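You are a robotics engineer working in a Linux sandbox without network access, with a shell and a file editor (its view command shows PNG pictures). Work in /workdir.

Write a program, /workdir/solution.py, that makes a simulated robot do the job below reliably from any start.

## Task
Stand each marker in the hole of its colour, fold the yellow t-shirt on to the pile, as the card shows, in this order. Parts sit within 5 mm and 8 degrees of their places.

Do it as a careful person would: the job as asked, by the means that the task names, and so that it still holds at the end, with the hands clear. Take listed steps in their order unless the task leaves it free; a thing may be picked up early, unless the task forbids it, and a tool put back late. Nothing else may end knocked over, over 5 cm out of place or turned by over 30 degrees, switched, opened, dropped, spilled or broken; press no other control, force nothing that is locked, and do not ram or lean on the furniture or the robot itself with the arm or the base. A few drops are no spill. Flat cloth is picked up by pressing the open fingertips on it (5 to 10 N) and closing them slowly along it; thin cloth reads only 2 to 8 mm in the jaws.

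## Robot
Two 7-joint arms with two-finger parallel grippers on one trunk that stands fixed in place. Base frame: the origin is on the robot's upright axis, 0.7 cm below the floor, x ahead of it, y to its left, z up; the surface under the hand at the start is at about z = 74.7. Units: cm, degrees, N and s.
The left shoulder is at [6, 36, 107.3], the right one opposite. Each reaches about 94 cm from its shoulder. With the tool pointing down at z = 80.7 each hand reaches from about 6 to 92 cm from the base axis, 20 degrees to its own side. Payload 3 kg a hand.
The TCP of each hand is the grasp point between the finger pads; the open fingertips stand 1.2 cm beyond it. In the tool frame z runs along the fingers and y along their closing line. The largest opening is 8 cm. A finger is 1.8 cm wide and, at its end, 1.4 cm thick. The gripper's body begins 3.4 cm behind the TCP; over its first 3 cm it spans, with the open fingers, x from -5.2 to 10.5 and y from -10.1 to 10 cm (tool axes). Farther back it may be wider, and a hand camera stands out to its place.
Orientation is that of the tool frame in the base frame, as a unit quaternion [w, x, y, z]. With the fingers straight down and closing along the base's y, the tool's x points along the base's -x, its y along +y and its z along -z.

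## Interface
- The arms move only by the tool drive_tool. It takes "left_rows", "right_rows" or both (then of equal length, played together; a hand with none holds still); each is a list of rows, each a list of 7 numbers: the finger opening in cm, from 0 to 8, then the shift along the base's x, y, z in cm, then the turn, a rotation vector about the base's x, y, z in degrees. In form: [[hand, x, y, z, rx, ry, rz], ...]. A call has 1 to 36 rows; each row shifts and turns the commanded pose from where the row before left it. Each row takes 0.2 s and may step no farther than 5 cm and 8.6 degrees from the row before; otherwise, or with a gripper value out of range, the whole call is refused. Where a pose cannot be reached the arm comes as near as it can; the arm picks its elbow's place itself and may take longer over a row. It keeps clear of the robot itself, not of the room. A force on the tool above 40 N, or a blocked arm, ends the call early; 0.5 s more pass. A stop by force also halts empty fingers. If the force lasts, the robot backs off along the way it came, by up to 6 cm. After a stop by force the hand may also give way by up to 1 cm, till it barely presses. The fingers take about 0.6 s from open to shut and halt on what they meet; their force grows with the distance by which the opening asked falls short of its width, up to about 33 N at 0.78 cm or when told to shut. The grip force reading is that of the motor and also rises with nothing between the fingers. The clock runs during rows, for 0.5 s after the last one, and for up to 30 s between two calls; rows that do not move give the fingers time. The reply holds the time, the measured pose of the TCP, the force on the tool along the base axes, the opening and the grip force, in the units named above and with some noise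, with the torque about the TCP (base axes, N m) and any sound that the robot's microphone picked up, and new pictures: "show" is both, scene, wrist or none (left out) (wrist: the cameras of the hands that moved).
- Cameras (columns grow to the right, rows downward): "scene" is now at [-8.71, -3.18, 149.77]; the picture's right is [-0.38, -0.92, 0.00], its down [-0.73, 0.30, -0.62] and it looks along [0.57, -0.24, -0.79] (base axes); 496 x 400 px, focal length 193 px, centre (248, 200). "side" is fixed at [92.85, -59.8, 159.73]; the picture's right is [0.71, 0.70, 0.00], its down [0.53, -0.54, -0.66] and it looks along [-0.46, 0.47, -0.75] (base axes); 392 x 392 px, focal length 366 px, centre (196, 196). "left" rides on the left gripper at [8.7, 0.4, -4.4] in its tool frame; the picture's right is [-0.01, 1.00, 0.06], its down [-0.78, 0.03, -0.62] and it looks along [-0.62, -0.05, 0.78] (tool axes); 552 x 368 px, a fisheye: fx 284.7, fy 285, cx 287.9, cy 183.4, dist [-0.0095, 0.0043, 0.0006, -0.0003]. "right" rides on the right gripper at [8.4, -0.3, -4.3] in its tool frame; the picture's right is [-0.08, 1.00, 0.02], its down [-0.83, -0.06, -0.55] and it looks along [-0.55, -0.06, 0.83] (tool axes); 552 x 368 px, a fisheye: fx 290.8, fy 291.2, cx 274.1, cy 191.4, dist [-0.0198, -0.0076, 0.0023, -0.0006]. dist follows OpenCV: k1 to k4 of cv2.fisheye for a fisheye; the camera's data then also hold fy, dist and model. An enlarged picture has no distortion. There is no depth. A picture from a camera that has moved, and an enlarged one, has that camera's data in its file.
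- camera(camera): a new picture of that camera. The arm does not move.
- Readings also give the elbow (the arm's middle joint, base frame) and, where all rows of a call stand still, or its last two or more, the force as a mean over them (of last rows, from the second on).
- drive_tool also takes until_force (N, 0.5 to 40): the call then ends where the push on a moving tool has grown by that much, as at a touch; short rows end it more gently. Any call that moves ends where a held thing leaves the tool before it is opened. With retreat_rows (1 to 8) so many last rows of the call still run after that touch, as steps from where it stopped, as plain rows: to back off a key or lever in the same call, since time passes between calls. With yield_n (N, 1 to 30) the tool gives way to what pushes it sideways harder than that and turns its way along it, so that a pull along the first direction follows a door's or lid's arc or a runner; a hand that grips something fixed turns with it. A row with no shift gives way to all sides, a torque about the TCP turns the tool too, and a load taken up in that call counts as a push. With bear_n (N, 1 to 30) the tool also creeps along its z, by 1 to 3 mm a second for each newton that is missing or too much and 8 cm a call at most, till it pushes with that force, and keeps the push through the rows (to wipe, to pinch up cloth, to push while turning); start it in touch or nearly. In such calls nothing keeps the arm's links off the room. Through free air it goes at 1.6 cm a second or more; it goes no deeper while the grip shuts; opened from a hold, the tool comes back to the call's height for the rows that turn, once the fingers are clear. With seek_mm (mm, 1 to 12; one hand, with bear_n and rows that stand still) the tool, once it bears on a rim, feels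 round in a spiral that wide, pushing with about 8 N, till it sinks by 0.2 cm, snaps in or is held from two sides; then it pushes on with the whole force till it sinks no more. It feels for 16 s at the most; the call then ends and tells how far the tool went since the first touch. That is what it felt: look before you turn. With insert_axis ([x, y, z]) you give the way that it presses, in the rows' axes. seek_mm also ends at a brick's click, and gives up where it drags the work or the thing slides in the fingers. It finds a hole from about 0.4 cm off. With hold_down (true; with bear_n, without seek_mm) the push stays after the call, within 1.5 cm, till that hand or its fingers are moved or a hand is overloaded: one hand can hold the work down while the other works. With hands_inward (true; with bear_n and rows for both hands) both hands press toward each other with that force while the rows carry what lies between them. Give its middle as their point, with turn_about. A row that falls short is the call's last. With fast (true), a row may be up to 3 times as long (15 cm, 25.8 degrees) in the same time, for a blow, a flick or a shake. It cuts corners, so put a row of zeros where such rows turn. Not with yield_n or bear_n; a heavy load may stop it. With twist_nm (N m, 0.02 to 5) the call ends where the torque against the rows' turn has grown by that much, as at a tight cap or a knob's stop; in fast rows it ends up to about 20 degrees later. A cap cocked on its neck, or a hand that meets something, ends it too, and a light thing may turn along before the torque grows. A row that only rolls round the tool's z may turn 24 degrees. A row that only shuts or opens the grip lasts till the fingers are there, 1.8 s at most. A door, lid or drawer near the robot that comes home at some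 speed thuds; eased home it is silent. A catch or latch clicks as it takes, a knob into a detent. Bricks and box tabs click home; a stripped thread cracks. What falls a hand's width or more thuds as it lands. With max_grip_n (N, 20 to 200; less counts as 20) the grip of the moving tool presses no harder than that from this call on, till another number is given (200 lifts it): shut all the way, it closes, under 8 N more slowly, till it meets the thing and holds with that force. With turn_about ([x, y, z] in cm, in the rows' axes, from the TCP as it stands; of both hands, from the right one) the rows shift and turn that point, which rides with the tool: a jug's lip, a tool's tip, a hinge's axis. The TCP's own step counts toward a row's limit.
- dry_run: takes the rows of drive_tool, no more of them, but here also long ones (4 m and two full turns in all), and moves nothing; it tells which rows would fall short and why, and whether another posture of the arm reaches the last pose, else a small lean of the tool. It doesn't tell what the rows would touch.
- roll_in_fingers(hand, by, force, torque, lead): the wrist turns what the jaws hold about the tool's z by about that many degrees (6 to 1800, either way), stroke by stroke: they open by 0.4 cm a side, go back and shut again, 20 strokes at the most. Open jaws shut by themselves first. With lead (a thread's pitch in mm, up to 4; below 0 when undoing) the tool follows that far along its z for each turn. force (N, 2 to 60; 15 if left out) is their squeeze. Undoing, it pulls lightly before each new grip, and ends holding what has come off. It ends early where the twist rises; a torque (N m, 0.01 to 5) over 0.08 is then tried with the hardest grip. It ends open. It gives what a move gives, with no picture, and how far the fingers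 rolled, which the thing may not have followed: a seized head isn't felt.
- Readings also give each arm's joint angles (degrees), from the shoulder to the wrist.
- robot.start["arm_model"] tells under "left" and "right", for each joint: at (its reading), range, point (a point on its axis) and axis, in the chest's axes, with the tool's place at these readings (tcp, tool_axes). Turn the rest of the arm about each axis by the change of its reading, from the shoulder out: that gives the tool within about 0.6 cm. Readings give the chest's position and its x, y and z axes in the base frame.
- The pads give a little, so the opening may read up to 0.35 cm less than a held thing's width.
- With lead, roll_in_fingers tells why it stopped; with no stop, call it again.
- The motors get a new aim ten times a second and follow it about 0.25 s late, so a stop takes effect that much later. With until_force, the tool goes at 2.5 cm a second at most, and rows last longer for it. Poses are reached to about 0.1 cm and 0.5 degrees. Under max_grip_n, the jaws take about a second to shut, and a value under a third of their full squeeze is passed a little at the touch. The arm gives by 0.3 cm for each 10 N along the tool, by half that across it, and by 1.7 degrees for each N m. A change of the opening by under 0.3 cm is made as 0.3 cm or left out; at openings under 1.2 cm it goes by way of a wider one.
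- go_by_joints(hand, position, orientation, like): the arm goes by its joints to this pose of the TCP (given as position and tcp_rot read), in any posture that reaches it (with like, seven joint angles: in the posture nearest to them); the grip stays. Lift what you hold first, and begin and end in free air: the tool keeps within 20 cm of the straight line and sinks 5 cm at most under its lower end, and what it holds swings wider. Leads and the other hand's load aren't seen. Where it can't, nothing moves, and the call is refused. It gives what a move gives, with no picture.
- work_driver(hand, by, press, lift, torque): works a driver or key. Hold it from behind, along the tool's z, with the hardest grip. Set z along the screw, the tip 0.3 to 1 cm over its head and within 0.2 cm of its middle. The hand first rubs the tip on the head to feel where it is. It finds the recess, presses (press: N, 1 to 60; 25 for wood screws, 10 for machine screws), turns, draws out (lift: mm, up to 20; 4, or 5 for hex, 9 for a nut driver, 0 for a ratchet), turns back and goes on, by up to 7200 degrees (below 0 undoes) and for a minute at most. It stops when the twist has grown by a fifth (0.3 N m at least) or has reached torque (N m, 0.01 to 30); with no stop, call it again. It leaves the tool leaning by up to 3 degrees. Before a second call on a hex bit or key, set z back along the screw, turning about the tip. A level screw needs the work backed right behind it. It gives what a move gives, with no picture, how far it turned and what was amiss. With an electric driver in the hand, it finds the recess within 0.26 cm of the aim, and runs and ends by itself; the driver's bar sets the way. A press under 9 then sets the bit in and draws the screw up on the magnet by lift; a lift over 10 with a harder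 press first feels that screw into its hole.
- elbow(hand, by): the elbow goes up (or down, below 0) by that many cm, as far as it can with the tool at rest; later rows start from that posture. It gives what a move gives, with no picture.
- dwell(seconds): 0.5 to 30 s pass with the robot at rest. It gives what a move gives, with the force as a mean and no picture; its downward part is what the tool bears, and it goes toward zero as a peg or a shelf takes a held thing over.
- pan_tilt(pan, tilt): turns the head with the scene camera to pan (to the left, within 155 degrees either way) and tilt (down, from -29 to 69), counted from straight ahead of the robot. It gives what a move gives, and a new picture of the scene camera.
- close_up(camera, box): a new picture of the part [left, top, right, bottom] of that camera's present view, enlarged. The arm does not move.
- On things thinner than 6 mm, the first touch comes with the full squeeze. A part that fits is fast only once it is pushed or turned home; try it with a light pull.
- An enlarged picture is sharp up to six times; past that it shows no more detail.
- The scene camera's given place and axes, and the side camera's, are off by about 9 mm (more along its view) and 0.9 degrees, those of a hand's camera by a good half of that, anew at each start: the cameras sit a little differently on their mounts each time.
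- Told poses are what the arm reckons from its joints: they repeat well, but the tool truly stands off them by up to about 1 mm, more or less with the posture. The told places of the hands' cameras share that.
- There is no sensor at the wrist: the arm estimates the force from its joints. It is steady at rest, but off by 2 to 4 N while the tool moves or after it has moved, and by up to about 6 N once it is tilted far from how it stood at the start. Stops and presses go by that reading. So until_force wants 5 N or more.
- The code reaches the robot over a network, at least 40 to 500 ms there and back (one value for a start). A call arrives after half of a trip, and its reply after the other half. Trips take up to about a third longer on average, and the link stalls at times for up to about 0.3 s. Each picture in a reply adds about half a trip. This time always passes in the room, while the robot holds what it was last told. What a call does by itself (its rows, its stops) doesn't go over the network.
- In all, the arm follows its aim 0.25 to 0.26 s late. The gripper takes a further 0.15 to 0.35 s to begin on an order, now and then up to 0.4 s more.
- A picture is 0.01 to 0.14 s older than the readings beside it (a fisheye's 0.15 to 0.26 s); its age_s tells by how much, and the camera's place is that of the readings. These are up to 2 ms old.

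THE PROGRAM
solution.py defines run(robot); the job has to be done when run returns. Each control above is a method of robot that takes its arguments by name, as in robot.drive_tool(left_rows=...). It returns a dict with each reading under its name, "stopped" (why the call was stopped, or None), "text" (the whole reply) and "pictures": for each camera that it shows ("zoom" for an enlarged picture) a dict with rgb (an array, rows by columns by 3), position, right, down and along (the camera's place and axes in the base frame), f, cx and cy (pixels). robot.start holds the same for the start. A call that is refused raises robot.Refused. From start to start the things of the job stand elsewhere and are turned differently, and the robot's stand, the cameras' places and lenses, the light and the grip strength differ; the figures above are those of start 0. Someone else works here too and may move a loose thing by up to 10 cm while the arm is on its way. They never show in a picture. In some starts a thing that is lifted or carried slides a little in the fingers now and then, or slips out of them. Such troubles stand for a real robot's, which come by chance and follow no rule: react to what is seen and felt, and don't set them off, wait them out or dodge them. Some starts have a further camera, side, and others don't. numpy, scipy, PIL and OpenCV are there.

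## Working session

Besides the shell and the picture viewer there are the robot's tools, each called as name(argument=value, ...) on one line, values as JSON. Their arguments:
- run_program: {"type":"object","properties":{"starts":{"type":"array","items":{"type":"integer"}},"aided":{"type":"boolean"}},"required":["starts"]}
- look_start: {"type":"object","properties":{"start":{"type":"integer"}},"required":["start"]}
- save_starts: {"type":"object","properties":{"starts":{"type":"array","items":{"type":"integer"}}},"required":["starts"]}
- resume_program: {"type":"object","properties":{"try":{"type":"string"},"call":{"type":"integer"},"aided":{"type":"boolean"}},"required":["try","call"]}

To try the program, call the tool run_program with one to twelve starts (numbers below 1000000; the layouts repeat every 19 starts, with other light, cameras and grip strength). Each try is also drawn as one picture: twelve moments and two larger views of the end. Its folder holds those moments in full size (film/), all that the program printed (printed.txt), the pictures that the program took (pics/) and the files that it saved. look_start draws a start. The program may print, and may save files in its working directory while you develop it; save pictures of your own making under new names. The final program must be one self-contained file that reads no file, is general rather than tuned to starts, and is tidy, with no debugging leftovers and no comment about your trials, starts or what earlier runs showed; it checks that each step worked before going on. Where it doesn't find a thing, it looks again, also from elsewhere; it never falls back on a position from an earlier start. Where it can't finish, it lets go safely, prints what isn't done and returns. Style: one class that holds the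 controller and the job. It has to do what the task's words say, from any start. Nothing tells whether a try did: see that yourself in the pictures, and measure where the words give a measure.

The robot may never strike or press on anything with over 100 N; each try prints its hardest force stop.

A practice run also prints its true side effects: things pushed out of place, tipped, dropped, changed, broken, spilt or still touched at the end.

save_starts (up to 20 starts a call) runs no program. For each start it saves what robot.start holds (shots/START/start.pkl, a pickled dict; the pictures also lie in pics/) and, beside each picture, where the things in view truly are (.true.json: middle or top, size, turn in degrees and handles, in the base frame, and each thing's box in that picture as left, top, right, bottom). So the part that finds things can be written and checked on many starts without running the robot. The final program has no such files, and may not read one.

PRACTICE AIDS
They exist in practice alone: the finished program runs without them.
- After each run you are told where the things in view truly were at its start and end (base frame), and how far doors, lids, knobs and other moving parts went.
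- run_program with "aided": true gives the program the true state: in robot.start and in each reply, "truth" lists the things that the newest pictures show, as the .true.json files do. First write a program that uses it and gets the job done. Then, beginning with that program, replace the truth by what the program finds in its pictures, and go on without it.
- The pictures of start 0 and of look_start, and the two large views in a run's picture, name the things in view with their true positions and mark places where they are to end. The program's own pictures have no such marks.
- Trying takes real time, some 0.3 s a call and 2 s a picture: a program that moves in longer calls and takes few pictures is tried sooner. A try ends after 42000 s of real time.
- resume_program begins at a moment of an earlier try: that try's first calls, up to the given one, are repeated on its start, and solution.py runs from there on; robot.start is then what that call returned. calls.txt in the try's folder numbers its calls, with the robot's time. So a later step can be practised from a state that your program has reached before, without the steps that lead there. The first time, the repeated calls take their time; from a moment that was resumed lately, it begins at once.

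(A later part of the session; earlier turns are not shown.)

```bash
cd /workdir && wc -l src/*.py && cat mk.sh && cat src/p0.py
```

```text
  119 src/dbg.py
  261 src/p0.py
  183 src/p1.py
  274 src/p2.py
  255 src/p3.py
  366 src/p4.py
  153 src/p5.py
 1611 total
#!/bin/bash
cd /workdir; cat src/p0.py src/p1.py src/p2.py src/p3.py src/p4.py src/p5.py > dev/lib.py; cat dev/lib.py src/dbg.py > solution.py; cat >> solution.py; python3 -m py_compile solution.py
"""Stands three markers in their stand, then folds a t-shirt on to a pile.

Lengths are in cm and angles in degrees, in the robot's base frame. A hand's
pose is the vector (x, y, z, yaw, tilt, roll, finger opening); with all three
angles zero the fingers point down and close along y.
"""
from types import SimpleNamespace

import cv2
import numpy as np
from scipy import ndimage, optimize
from scipy.spatial.transform import Rotation

HANDS = ("left", "right")
SIDE = {"left": 1, "right": -1}
COLOURS = ("red", "green", "blue")
UP = np.array([0.0, 0.0, 1.0])
TIP = 1.2                                # from the TCP to the fingertips
HAND_CAMERA = np.array([8.5, 0.0, -4.3])  # in the tool frame
PILE_HEIGHT = 4.6                        # with its board
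MARKER_TILT = 30                         # lean of the hand that takes a marker


# ---------------------------------------------------------------- geometry

def unit(v):
    v = np.asarray(v, float)
    return v / (np.linalg.norm(v, axis=-1, keepdims=True) + 1e-12)


def norm(v):
    return np.linalg.norm(v, axis=-1)


def heading(angle):
    return np.array([np.cos(np.radians(angle)), np.sin(np.radians(angle))])


def bearing(v):
    return float(np.degrees(np.arctan2(v[1], v[0])))


def axes(angle):
    """Rows: the direction of that angle and the direction to its left."""
    return np.array([heading(angle), heading(angle + 90)])


def near(angle, wanted, period=360):
    """The equivalent of an angle that lies nearest to the wanted one."""
    return wanted + (angle - wanted + period / 2) % period - period / 2


def excess(value, limit):
    return np.maximum(value - limit, 0)


def at(xy, z):
    xy = np.asarray(xy, float)[..., :2]
    return np.concatenate([xy, np.full(xy.shape[:-1] + (1,), z)], -1)


def pose(point, yaw=0.0, tilt=0.0, roll=0.0, grip=0.0):
    return np.array([*point, yaw, tilt, roll, grip], float)


def tool_axes(angles):
    turn = Rotation.from_euler("ZYX", angles, degrees=True)
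    return turn.as_matrix() * [-1, 1, -1]


def box_points(along, across, step=1.0):
    a = np.linspace(*along, int(np.ptp(along) / step) + 2)
    b = np.linspace(*across, int(np.ptp(across) / step) + 2)
    return np.stack(np.meshgrid(a, b), -1).reshape(-1, 2)


# ----------------------------------------------------------------- cameras

def camera_axes(cam):
    return np.array([cam["right"], cam["down"], cam["along"]], float)


def fisheye_factor(cam, angle):
    return 1 + sum(k * angle ** (2 * i + 2) for i, k in enumerate(cam["dist"]))


def project(cam, points):
    local = (np.asarray(points, float) - cam["position"]) @ camera_axes(cam).T
    x, y, z = np.moveaxis(local, -1, 0)
    if cam.get("model") == "fisheye":
        radius = np.hypot(x, y) + 1e-9
        angle = np.arctan2(radius, z)
        scale = angle * fisheye_factor(cam, angle) / radius
    else:
        scale = 1 / np.maximum(z, 1e-3)
    return np.stack([cam["cx"] - 0.5 + cam["f"] * x * scale,
                     cam["cy"] - 0.5 + cam.get("fy", cam["f"]) * y * scale], -1)


def rays(cam, pixels):
    pixels = np.asarray(pixels, float)
    x = (pixels[..., 0] + 0.5 - cam["cx"]) / cam["f"]
    y = (pixels[..., 1] + 0.5 - cam["cy"]) / cam.get("fy", cam["f"])
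    z = np.ones_like(x)
    if cam.get("model") == "fisheye":
        angle = radius = np.hypot(x, y) + 1e-9
        for _ in range(6):
            angle = radius / fisheye_factor(cam, angle)
        x, y, z = x * np.sin(angle) / radius, y * np.sin(angle) / radius, np.cos(angle)
    return unit(np.stack([x, y, z], -1) @ camera_axes(cam))


def to_height(cam, points, z):
    """Slides points along their lines of sight to the height z."""
    sight = np.asarray(points, float) - cam["position"]
    return cam["position"] + sight * ((z - cam["position"][2]) / sight[..., 2])[..., None]


def remounted(cam, error):
    """A camera corrected by a turn (rad) and a shift in its own axes."""
    old = camera_axes(cam)
    new = Rotation.from_rotvec(error[:3]).as_matrix().T @ old
    return dict(cam, position=np.asarray(cam["position"], float) + error[3:] @ old,
                right=new[0], down=new[1], along=new[2])


def triangulate(cams, pixels, seen):
    """Points nearest to their rays, and the angles by which the rays miss."""
    origin = np.array([c["position"] for c in cams])[:, None]
    sight = np.array([rays(c, p) for c, p in zip(cams, pixels)])
    across = (np.eye(3) - sight[..., None] * sight[..., None, :]) * seen[..., None, None]
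    points = np.linalg.solve(across.sum(0), (across @ origin[..., None]).sum(0))[..., 0]
    miss = (across @ unit(points - origin)[..., None])[..., 0]
    return points, miss


# ---------------------------------------------------------------- pictures

def plane(centre, up, left, half, res):
    """A grid of points on a plane, laid out like a picture."""
    a = np.arange(half[0], -half[0], -res)[:, None, None]
    b = np.arange(half[1], -half[1], -res)[None, :, None]
    return np.asarray(centre, float) + a * np.asarray(up) + b * np.asarray(left)


def level_plane(centre, z, half, res, angle=0.0):
    return plane(at(centre, z), *at(axes(angle), 0), half, res)


def grid_points(grid, pixels):
    steps = np.array([grid[0, 1] - grid[0, 0], grid[1, 0] - grid[0, 0]])
    return grid[0, 0] + np.asarray(pixels, float) @ steps


def grid_pixels(grid, points):
    steps = np.array([grid[0, 1] - grid[0, 0], grid[1, 0] - grid[0, 0]])[:, :2]
    return (np.asarray(points)[..., :2] - grid[0, 0, :2]) @ np.linalg.inv(steps)


def grid_values(grid, image, points):
    columns, rows = np.moveaxis(grid_pixels(grid, points), -1, 0)
    return ndimage.map_coordinates(np.asarray(image, float), [rows, columns], order=1, mode="nearest")


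def sample(cam, grid):
    """The picture as it would look painted on the points of a grid."""
    pixels = project(cam, grid).astype(np.float32)
    return cv2.remap(np.ascontiguousarray(cam["rgb"], np.uint8), pixels, None, cv2.INTER_LINEAR)


def log_colours(image, blur=1.0):
    smooth = cv2.GaussianBlur(image.astype(np.float32), (0, 0), blur)
    return np.moveaxis(np.log(smooth + 4), -1, 0)


def yellowness(image):
    r, g, b = log_colours(image)
    return (r + g) / 2 - b, r - g


def colour_mask(image, colour):
    """Where a marker's colour is at least half as strong as at its strongest."""
    r, g, b = log_colours(image, 0.7)
    score, plain, least = {
        "red": (np.minimum(r - g, r - b) - 0.3 * np.maximum(g - b, 0), 0.15, 0.38),
        "green": (np.minimum(g - r, g - b), -0.08, 0.07),
        "blue": (np.minimum(b - r, 1.5 * (b - g)), 0.05, 0.2)}[colour]
    strongest = cv2.erode(score, np.ones((5, 5), np.uint8)).max()
    return (score > max(least, plain + 0.45 * (strongest - plain))) & (image.max(-1) > 18)


def blobs(mask, least=1):
    """The connected parts of a mask, the largest first."""
    labels, _ = ndimage.label(mask)
    sizes = np.bincount(labels.ravel())[1:]
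    return [labels == i + 1 for i in np.argsort(-sizes)[:12] if sizes[i] >= least]


def morph(mask, operation, radius):
    disc = cv2.getStructuringElement(cv2.MORPH_ELLIPSE, (2 * radius + 1,) * 2)
    return cv2.morphologyEx(mask.astype(np.uint8), operation, disc) > 0


def hull_of(mask):
    hull = cv2.convexHull(np.argwhere(mask)[:, ::-1].astype(np.int32))
    return cv2.fillConvexPoly(np.zeros(mask.shape, np.uint8), hull, 1) > 0


def signed_distance(mask, res):
    """The distance to a mask's edge, positive inside it."""
    inside = cv2.distanceTransform(mask.astype(np.uint8), cv2.DIST_L2, 5)
    outside = cv2.distanceTransform((~mask).astype(np.uint8), cv2.DIST_L2, 5)
    return np.clip(np.where(mask, inside - 0.5, 0.5 - outside) * res, -200, 200)


def track_features(cams, grid, patch=11, reach=34):
    """Pixels at which several pictures show the same spots near a plane."""
    views = []
    for cam in cams:
        grey = log_colours(sample(cam, grid), 1.2).mean(0)
        views.append(grey - cv2.GaussianBlur(grey, (0, 0), 10))
    edge = patch + reach
    inner = np.zeros(views[0].shape, np.uint8)
    inner[edge:-edge, edge:-edge] = 1
    spots = cv2.goodFeaturesToTrack(views[0], 90, 0.004, 11, mask=inner, blockSize=7)
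    spots = np.zeros((0, 2), int) if spots is None else spots[:, 0].astype(int)
    found = np.tile(spots.astype(float), (len(cams), 1, 1))
    seen = np.zeros(found.shape[:2])
    seen[0] = 1
    for n, (x, y) in enumerate(spots):
        template = views[0][y - patch:y + patch + 1, x - patch:x + patch + 1]
        for k in range(1, len(cams)):
            window = views[k][y - edge:y + edge + 1, x - edge:x + edge + 1]
            score = cv2.matchTemplate(window, template, cv2.TM_CCOEFF_NORMED)
            _, best, _, (u, v) = cv2.minMaxLoc(score[1:-1, 1:-1])
            lines = np.array([score[v + 1, u:u + 3], score[v:v + 3, u + 1]])
            fine = lines @ [0.5, 0, -0.5] / np.minimum(lines @ [1, -2, 1], -1e-6)
            found[k, n] += np.array([u, v]) + 1 - reach + np.clip(fine, -1, 1)
            seen[k, n] = best > 0.86
    keep = seen.sum(0) >= 3
    pixels = np.array([project(c, grid_points(grid, f)) for c, f in zip(cams, found)])
    return pixels[:, keep], seen[:, keep]


def bar_of(grid, mask):
    """A marker among the blobs of its colour: its foot and its cap end.

    The white band splits it into a long part (the cap) and a short one.
    """
    cell = norm(grid[0, 1] - grid[0, 0]) ** 2
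    parts = [grid[b] for b in blobs(morph(mask, cv2.MORPH_CLOSE, 2), 1.0 / cell)]
    for i, cap in enumerate(parts):
        for foot in parts[i + 1:]:
            both = np.concatenate([cap, foot])
            middle = both.mean(0)
            _, spread, directions = np.linalg.svd(both - middle, full_matrices=False)
            axis = directions[0] * np.sign(directions[0] @ (cap.mean(0) - middle))
            low, high = np.percentile((both - middle) @ axis, [0.3, 99.7])
            if 8 < high - low < 15.5 and spread[1] / np.sqrt(len(both)) < 0.75:
                return np.array([middle + low * axis, middle + high * axis])
    return None
```

```bash
cd /workdir && cat src/p1.py
```

```text
# ------------------------------------------------------------------- reach

def shoulder(hand):
    return np.array([6.0, 36.0 * SIDE[hand], 107.3])


def stretch_of(hand, points, fingers=-UP):
    """How far the wrist is from the shoulder when the fingers point that way."""
    arm = np.asarray(points) - 21.0 * fingers - shoulder(hand)
    along = arm @ fingers
    return np.hypot(along, np.sqrt(np.maximum(norm(arm) ** 2 - along ** 2, 0)) - 8.8)


def reaching(hand, goal):
    """The goal, leaning out or in no more than the arm needs to reach it."""
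    hinge = unit(np.cross(goal[:3] - shoulder(hand), UP))
    leans = np.arange(-44, 58, 2)
    turns = (Rotation.from_rotvec(np.outer(leans, hinge), degrees=True)
             * Rotation.from_euler("ZYX", goal[3:6], degrees=True))
    stretch = np.array([stretch_of(hand, goal[:3], fingers) for fingers in turns.apply(-UP)])
    cost = np.abs(leans) + 40 * (excess(stretch, 69) + excess(28, stretch))
    yaw, tilt, roll = turns[int(cost.argmin())].as_euler("ZYX", degrees=True)
    return pose(goal[:3], near(yaw, goal[3]), tilt, roll, goal[6])


def easy_yaw(hand, point):
    """The yaw at which the wrist is in the middle of its range."""
    return bearing(point[:2] - shoulder(hand)[:2]) - 45 * SIDE[hand]


def crowding(hand, own, other):
    """By how much the other hand stands too close beside this hand's forearm."""
    out = unit(own - shoulder(hand)[:2])
    behind = ((own - other) * out).sum(-1)
    beside = SIDE[hand] * ((own - other) * out[..., ::-1] * [-1, 1]).sum(-1)
    return (behind > 0) * excess(8 + 0.25 * behind, beside)


def abreast(middle, facing, width):
    """Where two hands are that stand side by side."""
    return {h: middle[:2] + SIDE[h] * width / 2 * heading(facing + 90) for h in HANDS}


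# Points on the underside of a hand, in the tool frame: fingers, body, cable and camera.
HAND_SHAPE = np.vstack([
    at(box_points((-0.9, 0.9), (-1.5, 1.5), 4), TIP), at(box_points((-3.3, 3.3), (-10.1, 10.1), 3), -3.4),
    at(box_points((-5.2, -5), (-7, 7), 3), -4), at(box_points((5, 10.5), (-2.5, 2.5), 3), -3.4)])


# ------------------------------------------------------- the shirt's shape

# Half of the flat shirt, as (toward the collar, to the left) from its middle.
HEM, ARMPIT, CUFF_LOW, CUFF_TOP, SHOULDER, NECK = HALF_SHIRT = np.array([
    [-21.2, 15.2], [3.7, 15.4], [3.9, 19.7], [9.2, 23.4], [17.2, 13.2], [21.0, 5.0]])
SHIRT = np.vstack([HALF_SHIRT, HALF_SHIRT[::-1] * [1, -1]])


def placed(lay, points):
    """Where points of the flat shirt lie.

    A lay is (x, y, angle, scale, way, limit): what is farther than limit from
    the shirt's middle in the direction way is folded back.
    """
    way = heading(lay[4])
    points = points - 2 * np.maximum(points @ way - lay[5], 0)[..., None] * way
    return lay[:2] + lay[3] * points @ axes(lay[2])


def flaps(lay):
    """The outlines of the parts on either side of a lay's fold."""
    beyond = SHIRT @ heading(lay[4]) - lay[5]
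    parts = [], []
    for i in range(len(SHIRT)):
        if (beyond[i - 1] > 0) != (beyond[i] > 0):
            cut = SHIRT[i] + (SHIRT[i - 1] - SHIRT[i]) * beyond[i] / (beyond[i] - beyond[i - 1])
            for part in parts:
                part.append(cut)
        parts[int(beyond[i] > 0)].append(SHIRT[i])
    return [placed(lay, np.array(part)) for part in parts if part]


def painted(outlines, centre, res):
    image = np.zeros((int(72 / res),) * 2, np.uint8)
    for outline in outlines:
        corners = np.round((outline - centre + 36) / res * 16).astype(np.int32)
        cv2.fillPoly(image, [corners], 1, shift=4)
    return image


def centroid(image, res):
    return np.argwhere(image).mean(0)[::-1] * res - 36


def outline_of(grid, mask):
    contours, _ = cv2.findContours(mask.astype(np.uint8), cv2.RETR_EXTERNAL, cv2.CHAIN_APPROX_NONE)
    return grid_points(grid, max(contours, key=cv2.contourArea)[:, 0])[:, :2]


def fit_lay(outline, folded):
    """The lay that best fills an outline, and the share by which they agree."""
    centre = centroid(painted([outline], outline.mean(0), 0.5), 0.5) + outline.mean(0)
    folds = [(way, limit) for way in range(0, 360, 6) for limit in np.arange(0, 19, 1.5)]
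    lays = [np.array([0, 0, 0, 1, *fold], float) for fold in (folds if folded else [(0, 99)])]
    for lay in lays:
        lay[:2] = -centroid(painted(flaps(lay), 0, 1.0), 1.0)
    angles = np.arange(-180, 180, 5)
    shapes = np.array([painted(flaps(lay), 0, 1.0).ravel() for lay in lays], np.float32)
    views = np.array([painted([(outline - centre) @ axes(a).T], 0, 1.0).ravel() for a in angles], np.float32)
    common = shapes @ views.T
    share = common / (shapes.sum(1)[:, None] + views.sum(1) - common)
    seen = painted([outline], centre, 0.25)

    def misfit(lay):
        shape = painted(flaps(lay), centre, 0.25)
        return cv2.countNonZero(shape ^ seen) / cv2.countNonZero(shape | seen) + 3 * (lay[3] - 1) ** 2

    fits = []
    for _ in range(4 if folded else 2):
        i, k = np.unravel_index(share.argmax(), share.shape)
        share[:, np.abs(near(angles - angles[k], 0)) < 20] = 0
        lay = np.array([*(centre + lays[i][:2] @ axes(angles[k])), angles[k], *lays[i][3:]])
        for size in (1.0, 0.5):
            simplex = lay + size * np.vstack([np.zeros(6), np.diag([1, 1, 3, 0.03, 4, 1])])
            lay = optimize.minimize(misfit, lay, method="Nelder-Mead",
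                                    options={"initial_simplex": simplex, "maxfev": 160}).x
        fits.append((lay, 1 - misfit(lay)))
    return max(fits, key=lambda fit: fit[1])


def corner_of(outline, lay, corner, side):
    """Where a corner of the shirt really is, given where the lay expects it."""
    i = int(norm(SHIRT - corner * [1, side]).argmin())
    outward = unit(unit(SHIRT[i] - SHIRT[i - 1]) + unit(SHIRT[i] - SHIRT[(i + 1) % len(SHIRT)]))
    expected, beyond = placed(lay, np.array([SHIRT[i], SHIRT[i] + 0.1 * outward]))
    score = outline @ unit(beyond - expected) - 2 * np.maximum(norm(outline - expected) - 4.5, 0)
    return outline[score > score.max() - 0.25].mean(0)


def seated(grid, mask, point, closing, opening, margin=0.1):
    """The spot nearest to point at which both fingertips stand on the cloth."""
    depth = signed_distance(mask, norm(grid[0, 1] - grid[0, 0]))
    spots = point + box_points((-8, 8), (-8, 8), 0.2)
    tips = box_points((-1, 1), (-1, 1), 2) * [opening / 2 + 0.7, 0.9] @ axes(closing)
    lack = margin - grid_values(grid, depth, spots[:, None] + tips).min(1)
    return spots[(norm(spots - point) + 20 * lack.clip(0)).argmin()]


def corners_in_sight(outline, lay, corner):
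    """A corner and its twin, if both lie on the outline and well apart."""
    found = [corner_of(outline, lay, corner, side) for side in (1, -1)]
    expected = placed(lay, corner * np.array([[1, 1], [1, -1]]))
    close = all(norm(outline - e).min() < 3 and norm(f - e) < 6.5 for f, e in zip(found, expected))
    return found if close and norm(found[0] - found[1]) > 1.55 * corner[1] else None


def box_around(outline, facing, part=(0.16, 0.84)):
    """The rectangle, turned by about facing, whose sides follow that part of an outline's length."""
    def sides(angle):
        along, across = (outline @ axes(angle).T).T
        share = (along - along.min()) / np.ptp(along)
        inner = (part[0] < share) & (share < part[1])
        return along, across[inner & (across > across.mean())], across[inner & (across < across.mean())]

    angle = min(facing + np.arange(-25, 25, 0.5), key=lambda a: sum(side.var() for side in sides(a)[1:]))
    along, left, right = sides(angle)
    middle = np.array([along.min() + along.max(), np.median(left) + np.median(right)]) / 2
    return SimpleNamespace(middle=middle @ axes(angle), angle=angle, length=np.ptp(along),
                           width=np.median(left) - np.median(right))


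def turned_in(seen, body):
    """By how much the spread shirt falls short of its full shape, the sleeves aside."""
    half = np.array([[1.2, 4.5], [5.5, 11.5], [14, 14], [24, 13.7], [32, 13.7], [38.5, 12.5], [39.5, 0]])
    points = body.middle + (np.vstack([half, half * [1, -1]]) - [body.length / 2, 0]) @ axes(body.angle)
    return -grid_values(seen.grid, signed_distance(seen.mask, 0.2), points).min()


def end_corners(outline, facing):
    """The corners of an outline's far end, by the hand on whose side they lie."""
    scores = {h: outline @ ([1, SIDE[h]] @ axes(facing)) for h in HANDS}
    return {h: outline[score > score.max() - 0.3].mean(0) for h, score in scores.items()}
```

```bash
cd /workdir && cat src/p2.py
```

```text
class Job:
    """The controller and the job."""

    def __init__(self, robot):
        self.robot = robot
        self.now = dict(robot.start)
        self.aim = {h: pose(np.zeros(3), grip=self.gap(h)) for h in HANDS}
        for hand in HANDS:
            self.aim[hand] = self.measured(hand)
        self.mount = {name: np.zeros(6) for name in HANDS + ("scene",)}
        self.head = None
        self.table = 74.2
        self.tones = self.dropped_at = None
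        self.misses = 0
        self.chance = np.random.default_rng(0)

    # -------------------------------------------------------------- moving

    def gap(self, hand):
        return float(np.clip(self.now[hand + "_finger_gap"], 0, 8))

    def measured(self, hand):
        w, x, y, z = self.now[hand + "_tcp_rot"]
        turn = Rotation.from_quat([x, y, z, w]).as_matrix() * [-1, 1, -1]
        yaw, tilt, roll = Rotation.from_matrix(turn).as_euler("ZYX", degrees=True)
        aim = self.aim[hand]
        return pose(self.now[hand + "_position"], near(yaw, aim[3]), tilt, roll, aim[6])

    def changed(self, hand, shift=(0, 0, 0), **parts):
        """The hand's present aim, shifted and with some of its parts replaced."""
        new = self.aim[hand].copy()
        new[:3] += shift
        for name, value in parts.items():
            new[("x", "y", "z", "yaw", "tilt", "roll", "grip").index(name)] = value
        return new

    def move(self, ways, step=4.8, rest=0, skips=4, **options):
        """Drives one hand or both through lists of poses, in step with each other.

        step is the longest shift in a row: one number, or one for each pose.
        Rows that are out of reach on the way are skipped, a few times at most.
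        Returns whether the hands came to the last poses.
        """
        ways = {h: np.atleast_2d(w) for h, w in ways.items()}
        track = {h: [self.aim[h]] for h in ways}
        legs = len(next(iter(ways.values())))
        for i, longest in enumerate(np.broadcast_to(step, legs)):
            change = {h: ways[h][i] - track[h][-1] for h in ways}
            count = max(max(norm(c[:3]) / longest, abs(c[6]) / longest / 1.5,
                            np.hypot(abs(c[3]) + abs(c[5]), c[4]) / 8) for c in change.values())
            for hand in ways:
                rows = max(1, int(np.ceil(count - 1e-6)))
                track[hand] += list(np.linspace(track[hand][-1], ways[hand][i], rows + 1)[1:])
        track = {h: np.array(t + t[-1:] * rest) for h, t in track.items()}
        rows = {}
        for hand in ways:
            part = track[hand][:37]
            turns = Rotation.from_euler("ZYX", part[:, 3:6], degrees=True)
            rows[hand + "_rows"] = np.column_stack([
                np.clip(part[1:, 6], 0, 8), np.diff(part[:, :3], axis=0),
                (turns[1:] * turns[:-1].inv()).as_rotvec(degrees=True)]).tolist()
        self.now.update(self.robot.drive_tool(**rows, **options))
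        self.aim.update({h: t[:37][-1].copy() for h, t in track.items()})
        stopped, pressing = bool(self.now["stopped"]), "bear_n" in options
        arrived = all(self.is_at(h, self.aim[h]) for h in ways)
        if stopped or pressing or not arrived:
            self.aim.update({h: self.measured(h) for h in ways})
        onward = 37
        if not (arrived or pressing):
            onward = 3 + int(sum(norm((t[:37] - self.measured(h))[:, :6]) for h, t in track.items()).argmin())
            skips -= 1
        if not stopped and skips >= 0 and len(next(iter(track.values()))) > onward:
            return self.move({h: t[onward:] for h, t in track.items()}, np.max(step), 0, skips, **options)
        return not stopped and (arrived or pressing)

    def is_at(self, hand, goal):
        off = self.measured(hand) - goal
        return norm(off[:3]) < 1.0 and np.abs(off[3:6]).max() < 5

    def trim(self, goals, within=0.12):
        """Removes what is left between the measured poses and the goals."""
        for _ in range(3):
            off = {h: g - self.measured(h) for h, g in goals.items()}
            if all(norm(o[:3]) < within and np.abs(o[3:6]).max() < 1.2 for o in off.values()):
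                break
            if any(norm(o[:3]) > 4 for o in off.values()):
                return False
            for hand in goals:
                self.aim[hand] = self.measured(hand)
            self.move(goals, step=2, rest=1)
        return all(norm((g - self.measured(h))[:3]) < 3 * within for h, g in goals.items())

    def travel(self, goals, clear=17.0, rest=0):
        """Goes to the goals by way of a height at which nothing stands."""
        ways = {}
        for hand, goal in goals.items():
            up, over = self.aim[hand].copy(), np.array(goal)
            up[2], over[2] = (max(z, self.table + clear) for z in (up[2], over[2]))
            ways[hand] = [up, over, goal + pose(min(3.2, over[2] - goal[2]) * UP), goal]
        return self.move(ways, step=(4.8, 4.8, 3.5, 0.8), rest=rest)

    def parked(self, hand):
        return pose([30, 48 * SIDE[hand], 120], grip=8)

    def park(self, *hands):
        """Takes hands out of the head camera's sight."""
        goals = {h: self.parked(h) for h in hands or HANDS}
        goals = {h: g for h, g in goals.items() if norm(g - self.aim[h]) > 1}
        if goals and not self.travel(goals):
            for hand, goal in goals.items():
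                self.travel({hand: goal})
        for hand, goal in goals.items():
            twist = np.abs(self.now[hand + "_joint angles"])[[0, 2, 4]].max()
            if twist > 45 or norm(goal - self.aim[hand]) > 3:
                self.unwind(hand, goal)

    def unwind(self, hand, goal):
        """Goes to a pose in free air by the joints, into a posture with the elbow up."""
        x, y, z, w = Rotation.from_matrix(tool_axes(goal[3:6])).as_quat()
        wrist = goal[:3] - 20 * tool_axes(goal[3:6])[:, 2]
        swing = -SIDE[hand] * bearing(wrist[:2] - [6, 36 * SIDE[hand]])
        spin = swing + SIDE[hand] * goal[3]
        bend = goal[4] * np.sin(np.radians(spin))
        easy = [swing, 10, 0, 115, float(bend), 70, float(np.clip(spin - 0.4 * bend, -200, 110))]
        try:
            self.now.update(self.robot.go_by_joints(
                hand=hand, position=goal[:3].tolist(), orientation=[w, x, y, z], like=easy))
        except self.robot.Refused:
            return False
        self.aim[hand][:6] = goal[:6]
        self.aim[hand] = self.measured(hand)
        return self.is_at(hand, goal)

    # ------------------------------------------------------------- looking

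    def hand_picture(self, hand):
        return remounted(self.robot.camera(camera=hand)["pictures"][hand], self.mount[hand])

    def head_picture(self, points):
        """An enlarged picture of the head camera that holds all these points."""
        size = np.array(self.head["rgb"].shape[1::-1], float)
        pixels = project(remounted(self.head, self.mount["scene"]), np.reshape(points, (-1, 3)))
        low, high = pixels.min(0), pixels.max(0)
        half = size / 2 * np.clip(((high - low) / size).max(), 1 / 7, 1)
        middle = np.clip((low + high) / 2, half, size - half)
        box = np.round([*(middle - half), *(middle + half)]).astype(int).tolist()
        cam = self.robot.close_up(camera="scene", box=box)["pictures"]["zoom"]
        return remounted(cam, self.mount["scene"])

    def head_picture_of(self, centre, half):
        return self.head_picture(centre + half * at(np.vstack([np.eye(2), -np.eye(2)]), 0))

    def viewpoint(self, target, distance, yaw, tilt):
        """The pose from which a hand's camera sees the target clear of the fingers."""
        sight = np.array([-np.sin(np.radians(27)), 0, np.cos(np.radians(27))])
        point = target - tool_axes([yaw, tilt, 0]) @ (HAND_CAMERA + distance * sight)
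        return pose(point, yaw, tilt, grip=8)

    def find_boards(self):
        """Rough places of the pile and of the markers' board."""
        for pan, tilt in ((0, 48), (-20, 52), (20, 52), (0, 38)):
            self.head = self.robot.pan_tilt(pan=pan, tilt=tilt)["pictures"]["scene"]
            grid = level_plane((55, 0), self.table + 2, (30, 85), 0.4)
            r, g, b = log_colours(sample(self.head, grid), 0.5)
            blue = blobs((b - r > 0.26) & (g - r > 0.14), 600)
            if not blue:
                continue
            pile = grid[ndimage.binary_fill_holes(blue[0])].mean(0)
            score = (norm(grid - pile) > 40).astype(float)
            for mask, size, power in (((g - r > 0.18) & (g - b > 0.1), 70, 0.3),
                                      ((b - r > 0.3) & (b - g > 0.14), 70, 0.3),
                                      (b - g > np.median(b - g) + 0.22, 45, 1.0)):
                score *= ndimage.uniform_filter(mask.astype(float), size).clip(0) ** power
            if score.max() > 0.005:
                score = ndimage.gaussian_filter(score, 5)
                return pile[:2], grid.reshape(-1, 3)[score.argmax(), :2] + [3, 0]
        raise RuntimeError("the pile and the markers' board are not to be seen")

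    def survey(self):
        """Looks at both boards from several sides, to learn how the cameras sit."""
        self.park()
        self.pile_spot, self.board_spot = self.find_boards()
        spots = {"left": at(self.pile_spot, self.table + 4), "right": at(self.board_spot, self.table + 1)}
        from_head = {h: self.head_picture_of(spots[h], 21) for h in HANDS}
        views = {h: [] for h in HANDS}
        for yaw, tilt in ((0, 32), (-65, 10), (0, -8), (80, -5), (130, 25)):
            goals = {h: self.viewpoint(spots[h], 34, -SIDE[h] * yaw, tilt) for h in HANDS}
            self.move(goals, rest=3)
            for hand in HANDS:
                views[hand].append((hand, self.hand_picture(hand)))
        groups = [(views[h] + [("scene", from_head[h])], spots[h]) for h in HANDS]
        self.calibrate(groups)
        self.views = {h: [remounted(c, self.mount[h]) for _, c in views[h]] for h in HANDS}
        self.park()
        self.map_table()
        self.feel_table()

    def calibrate(self, groups):
        """Finds the mounting errors with which all pictures agree."""
        names = list(self.mount)
        spread = np.tile([0.01, 0.01, 0.01, 0.5, 0.5, 0.5], 3)
        tracks = [list(track_features([c for _, c in views], level_plane(spot, spot[2], (22, 20), 0.1)))
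                  for views, spot in groups]
        if min(seen.shape[1] for _, seen in tracks) < 6:
            raise RuntimeError("the cameras do not show the same things")

        def solve(errors):
            mount = dict(zip(names, (errors * spread).reshape(3, 6)))
            return [triangulate([remounted(c, mount[n]) for n, c in views], *track)
                    for (views, _), track in zip(groups, tracks)]

        def misfit(errors):
            return np.concatenate([miss.ravel() / 0.002 for _, miss in solve(errors)] + [errors])

        errors = np.zeros(18)
        for loss, scale, limit in (("soft_l1", 3, 0.02), ("cauchy", 2, 0.008), ("cauchy", 1, 0.004)):
            errors = optimize.least_squares(misfit, errors, loss=loss, f_scale=scale, max_nfev=20).x
            for track, (_, miss) in zip(tracks, solve(errors)):
                worst = norm(miss).max(0)
                track[:] = [part[:, worst <= max(limit, np.median(worst))] for part in track]
        self.mount = dict(zip(names, (errors * spread).reshape(3, 6)))
        self.table = float(np.percentile(solve(errors)[1][0][:, 2], 12)) - 0.5

    def map_table(self):
        """Maps the bare top of the table, and the room that the shirt has on it."""
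        middle = (self.pile_spot + self.board_spot) / 2
        grid = level_plane((55, middle[1] - 15), self.table, (42, 68), 0.4)
        cam = self.head_picture(at([[30, middle[1] + 48], [30, middle[1] - 72], [90, middle[1]],
                                    [16, middle[1]]], self.table))
        image = sample(cam, grid)
        g = log_colours(image)[1]
        yellow, red = yellowness(image)
        between = (np.abs(grid[..., 0] - 57) < 18) & (np.abs(grid[..., 1] - middle[1]) < 24)
        yellow, red = yellow - np.median(yellow[between]), red - np.median(red[between])

        best = (-np.inf, None, None)
        starts = at(np.column_stack([np.arange(16, 42, 0.3), np.zeros(87)]), 0)[:, None, :2]
        for angle in np.arange(-14, 14.1, 0.5):
            ahead, along = axes(angle)
            lines = starts + np.arange(-24, 28)[:, None] * along
            drop = grid_values(grid, g, lines + 0.8 * ahead) - grid_values(grid, g, lines - 0.8 * ahead)
            drop = np.percentile(drop, 25, axis=1)
            drop *= np.median(grid_values(grid, g, lines + 2 * ahead), axis=1) > np.median(g[between]) - 0.6
            if drop.max() > best[0]:
                best = (drop.max(), angle, starts[drop.argmax(), 0])
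        _, self.table_angle, self.table_edge = best
        on_top = (grid[..., :2] - self.table_edge) @ heading(self.table_angle) > 0

        bare = (yellow > -0.17) & (yellow < 0.16) & (np.abs(red) < 0.1)
        self.bare = morph(morph(bare, cv2.MORPH_CLOSE, 1), cv2.MORPH_OPEN, 3) & on_top
        things = morph(yellow < -0.17, cv2.MORPH_OPEN, 2) & on_top
        self.board, self.tall = np.zeros_like(on_top), np.zeros_like(on_top)
        for thing in blobs(things, 700):
            centre = grid[thing].mean(0)[:2]
            if norm(centre - self.board_spot) < 12:
                self.board |= hull_of(thing)
            elif norm(centre - self.pile_spot) > 15 and centre[0] > 62:
                self.tall |= ndimage.binary_fill_holes(thing)
        self.map_grid, self.on_top = grid, on_top

    def feel_table(self):
        """Finds the table's height with the fingertips."""
        grid = self.map_grid
        cost = norm(grid[..., :2] - (self.board_spot + [0, -22])) + 100 * (signed_distance(self.bare, 0.4) < 11)
        spot = grid.reshape(-1, 3)[cost.argmin()]
        self.travel({"right": pose(at(spot, self.table + TIP + 1.5), grip=3)}, rest=2)
        self.move({"right": self.changed("right", -4.5 * UP)}, step=0.15, until_force=6)
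        if not self.now["stopped"]:
            raise RuntimeError("the table is not where the cameras show it")
        self.move({"right": self.aim["right"]}, rest=6, bear_n=6)
        self.table = self.measured("right")[2] - TIP
        self.park("right")
```

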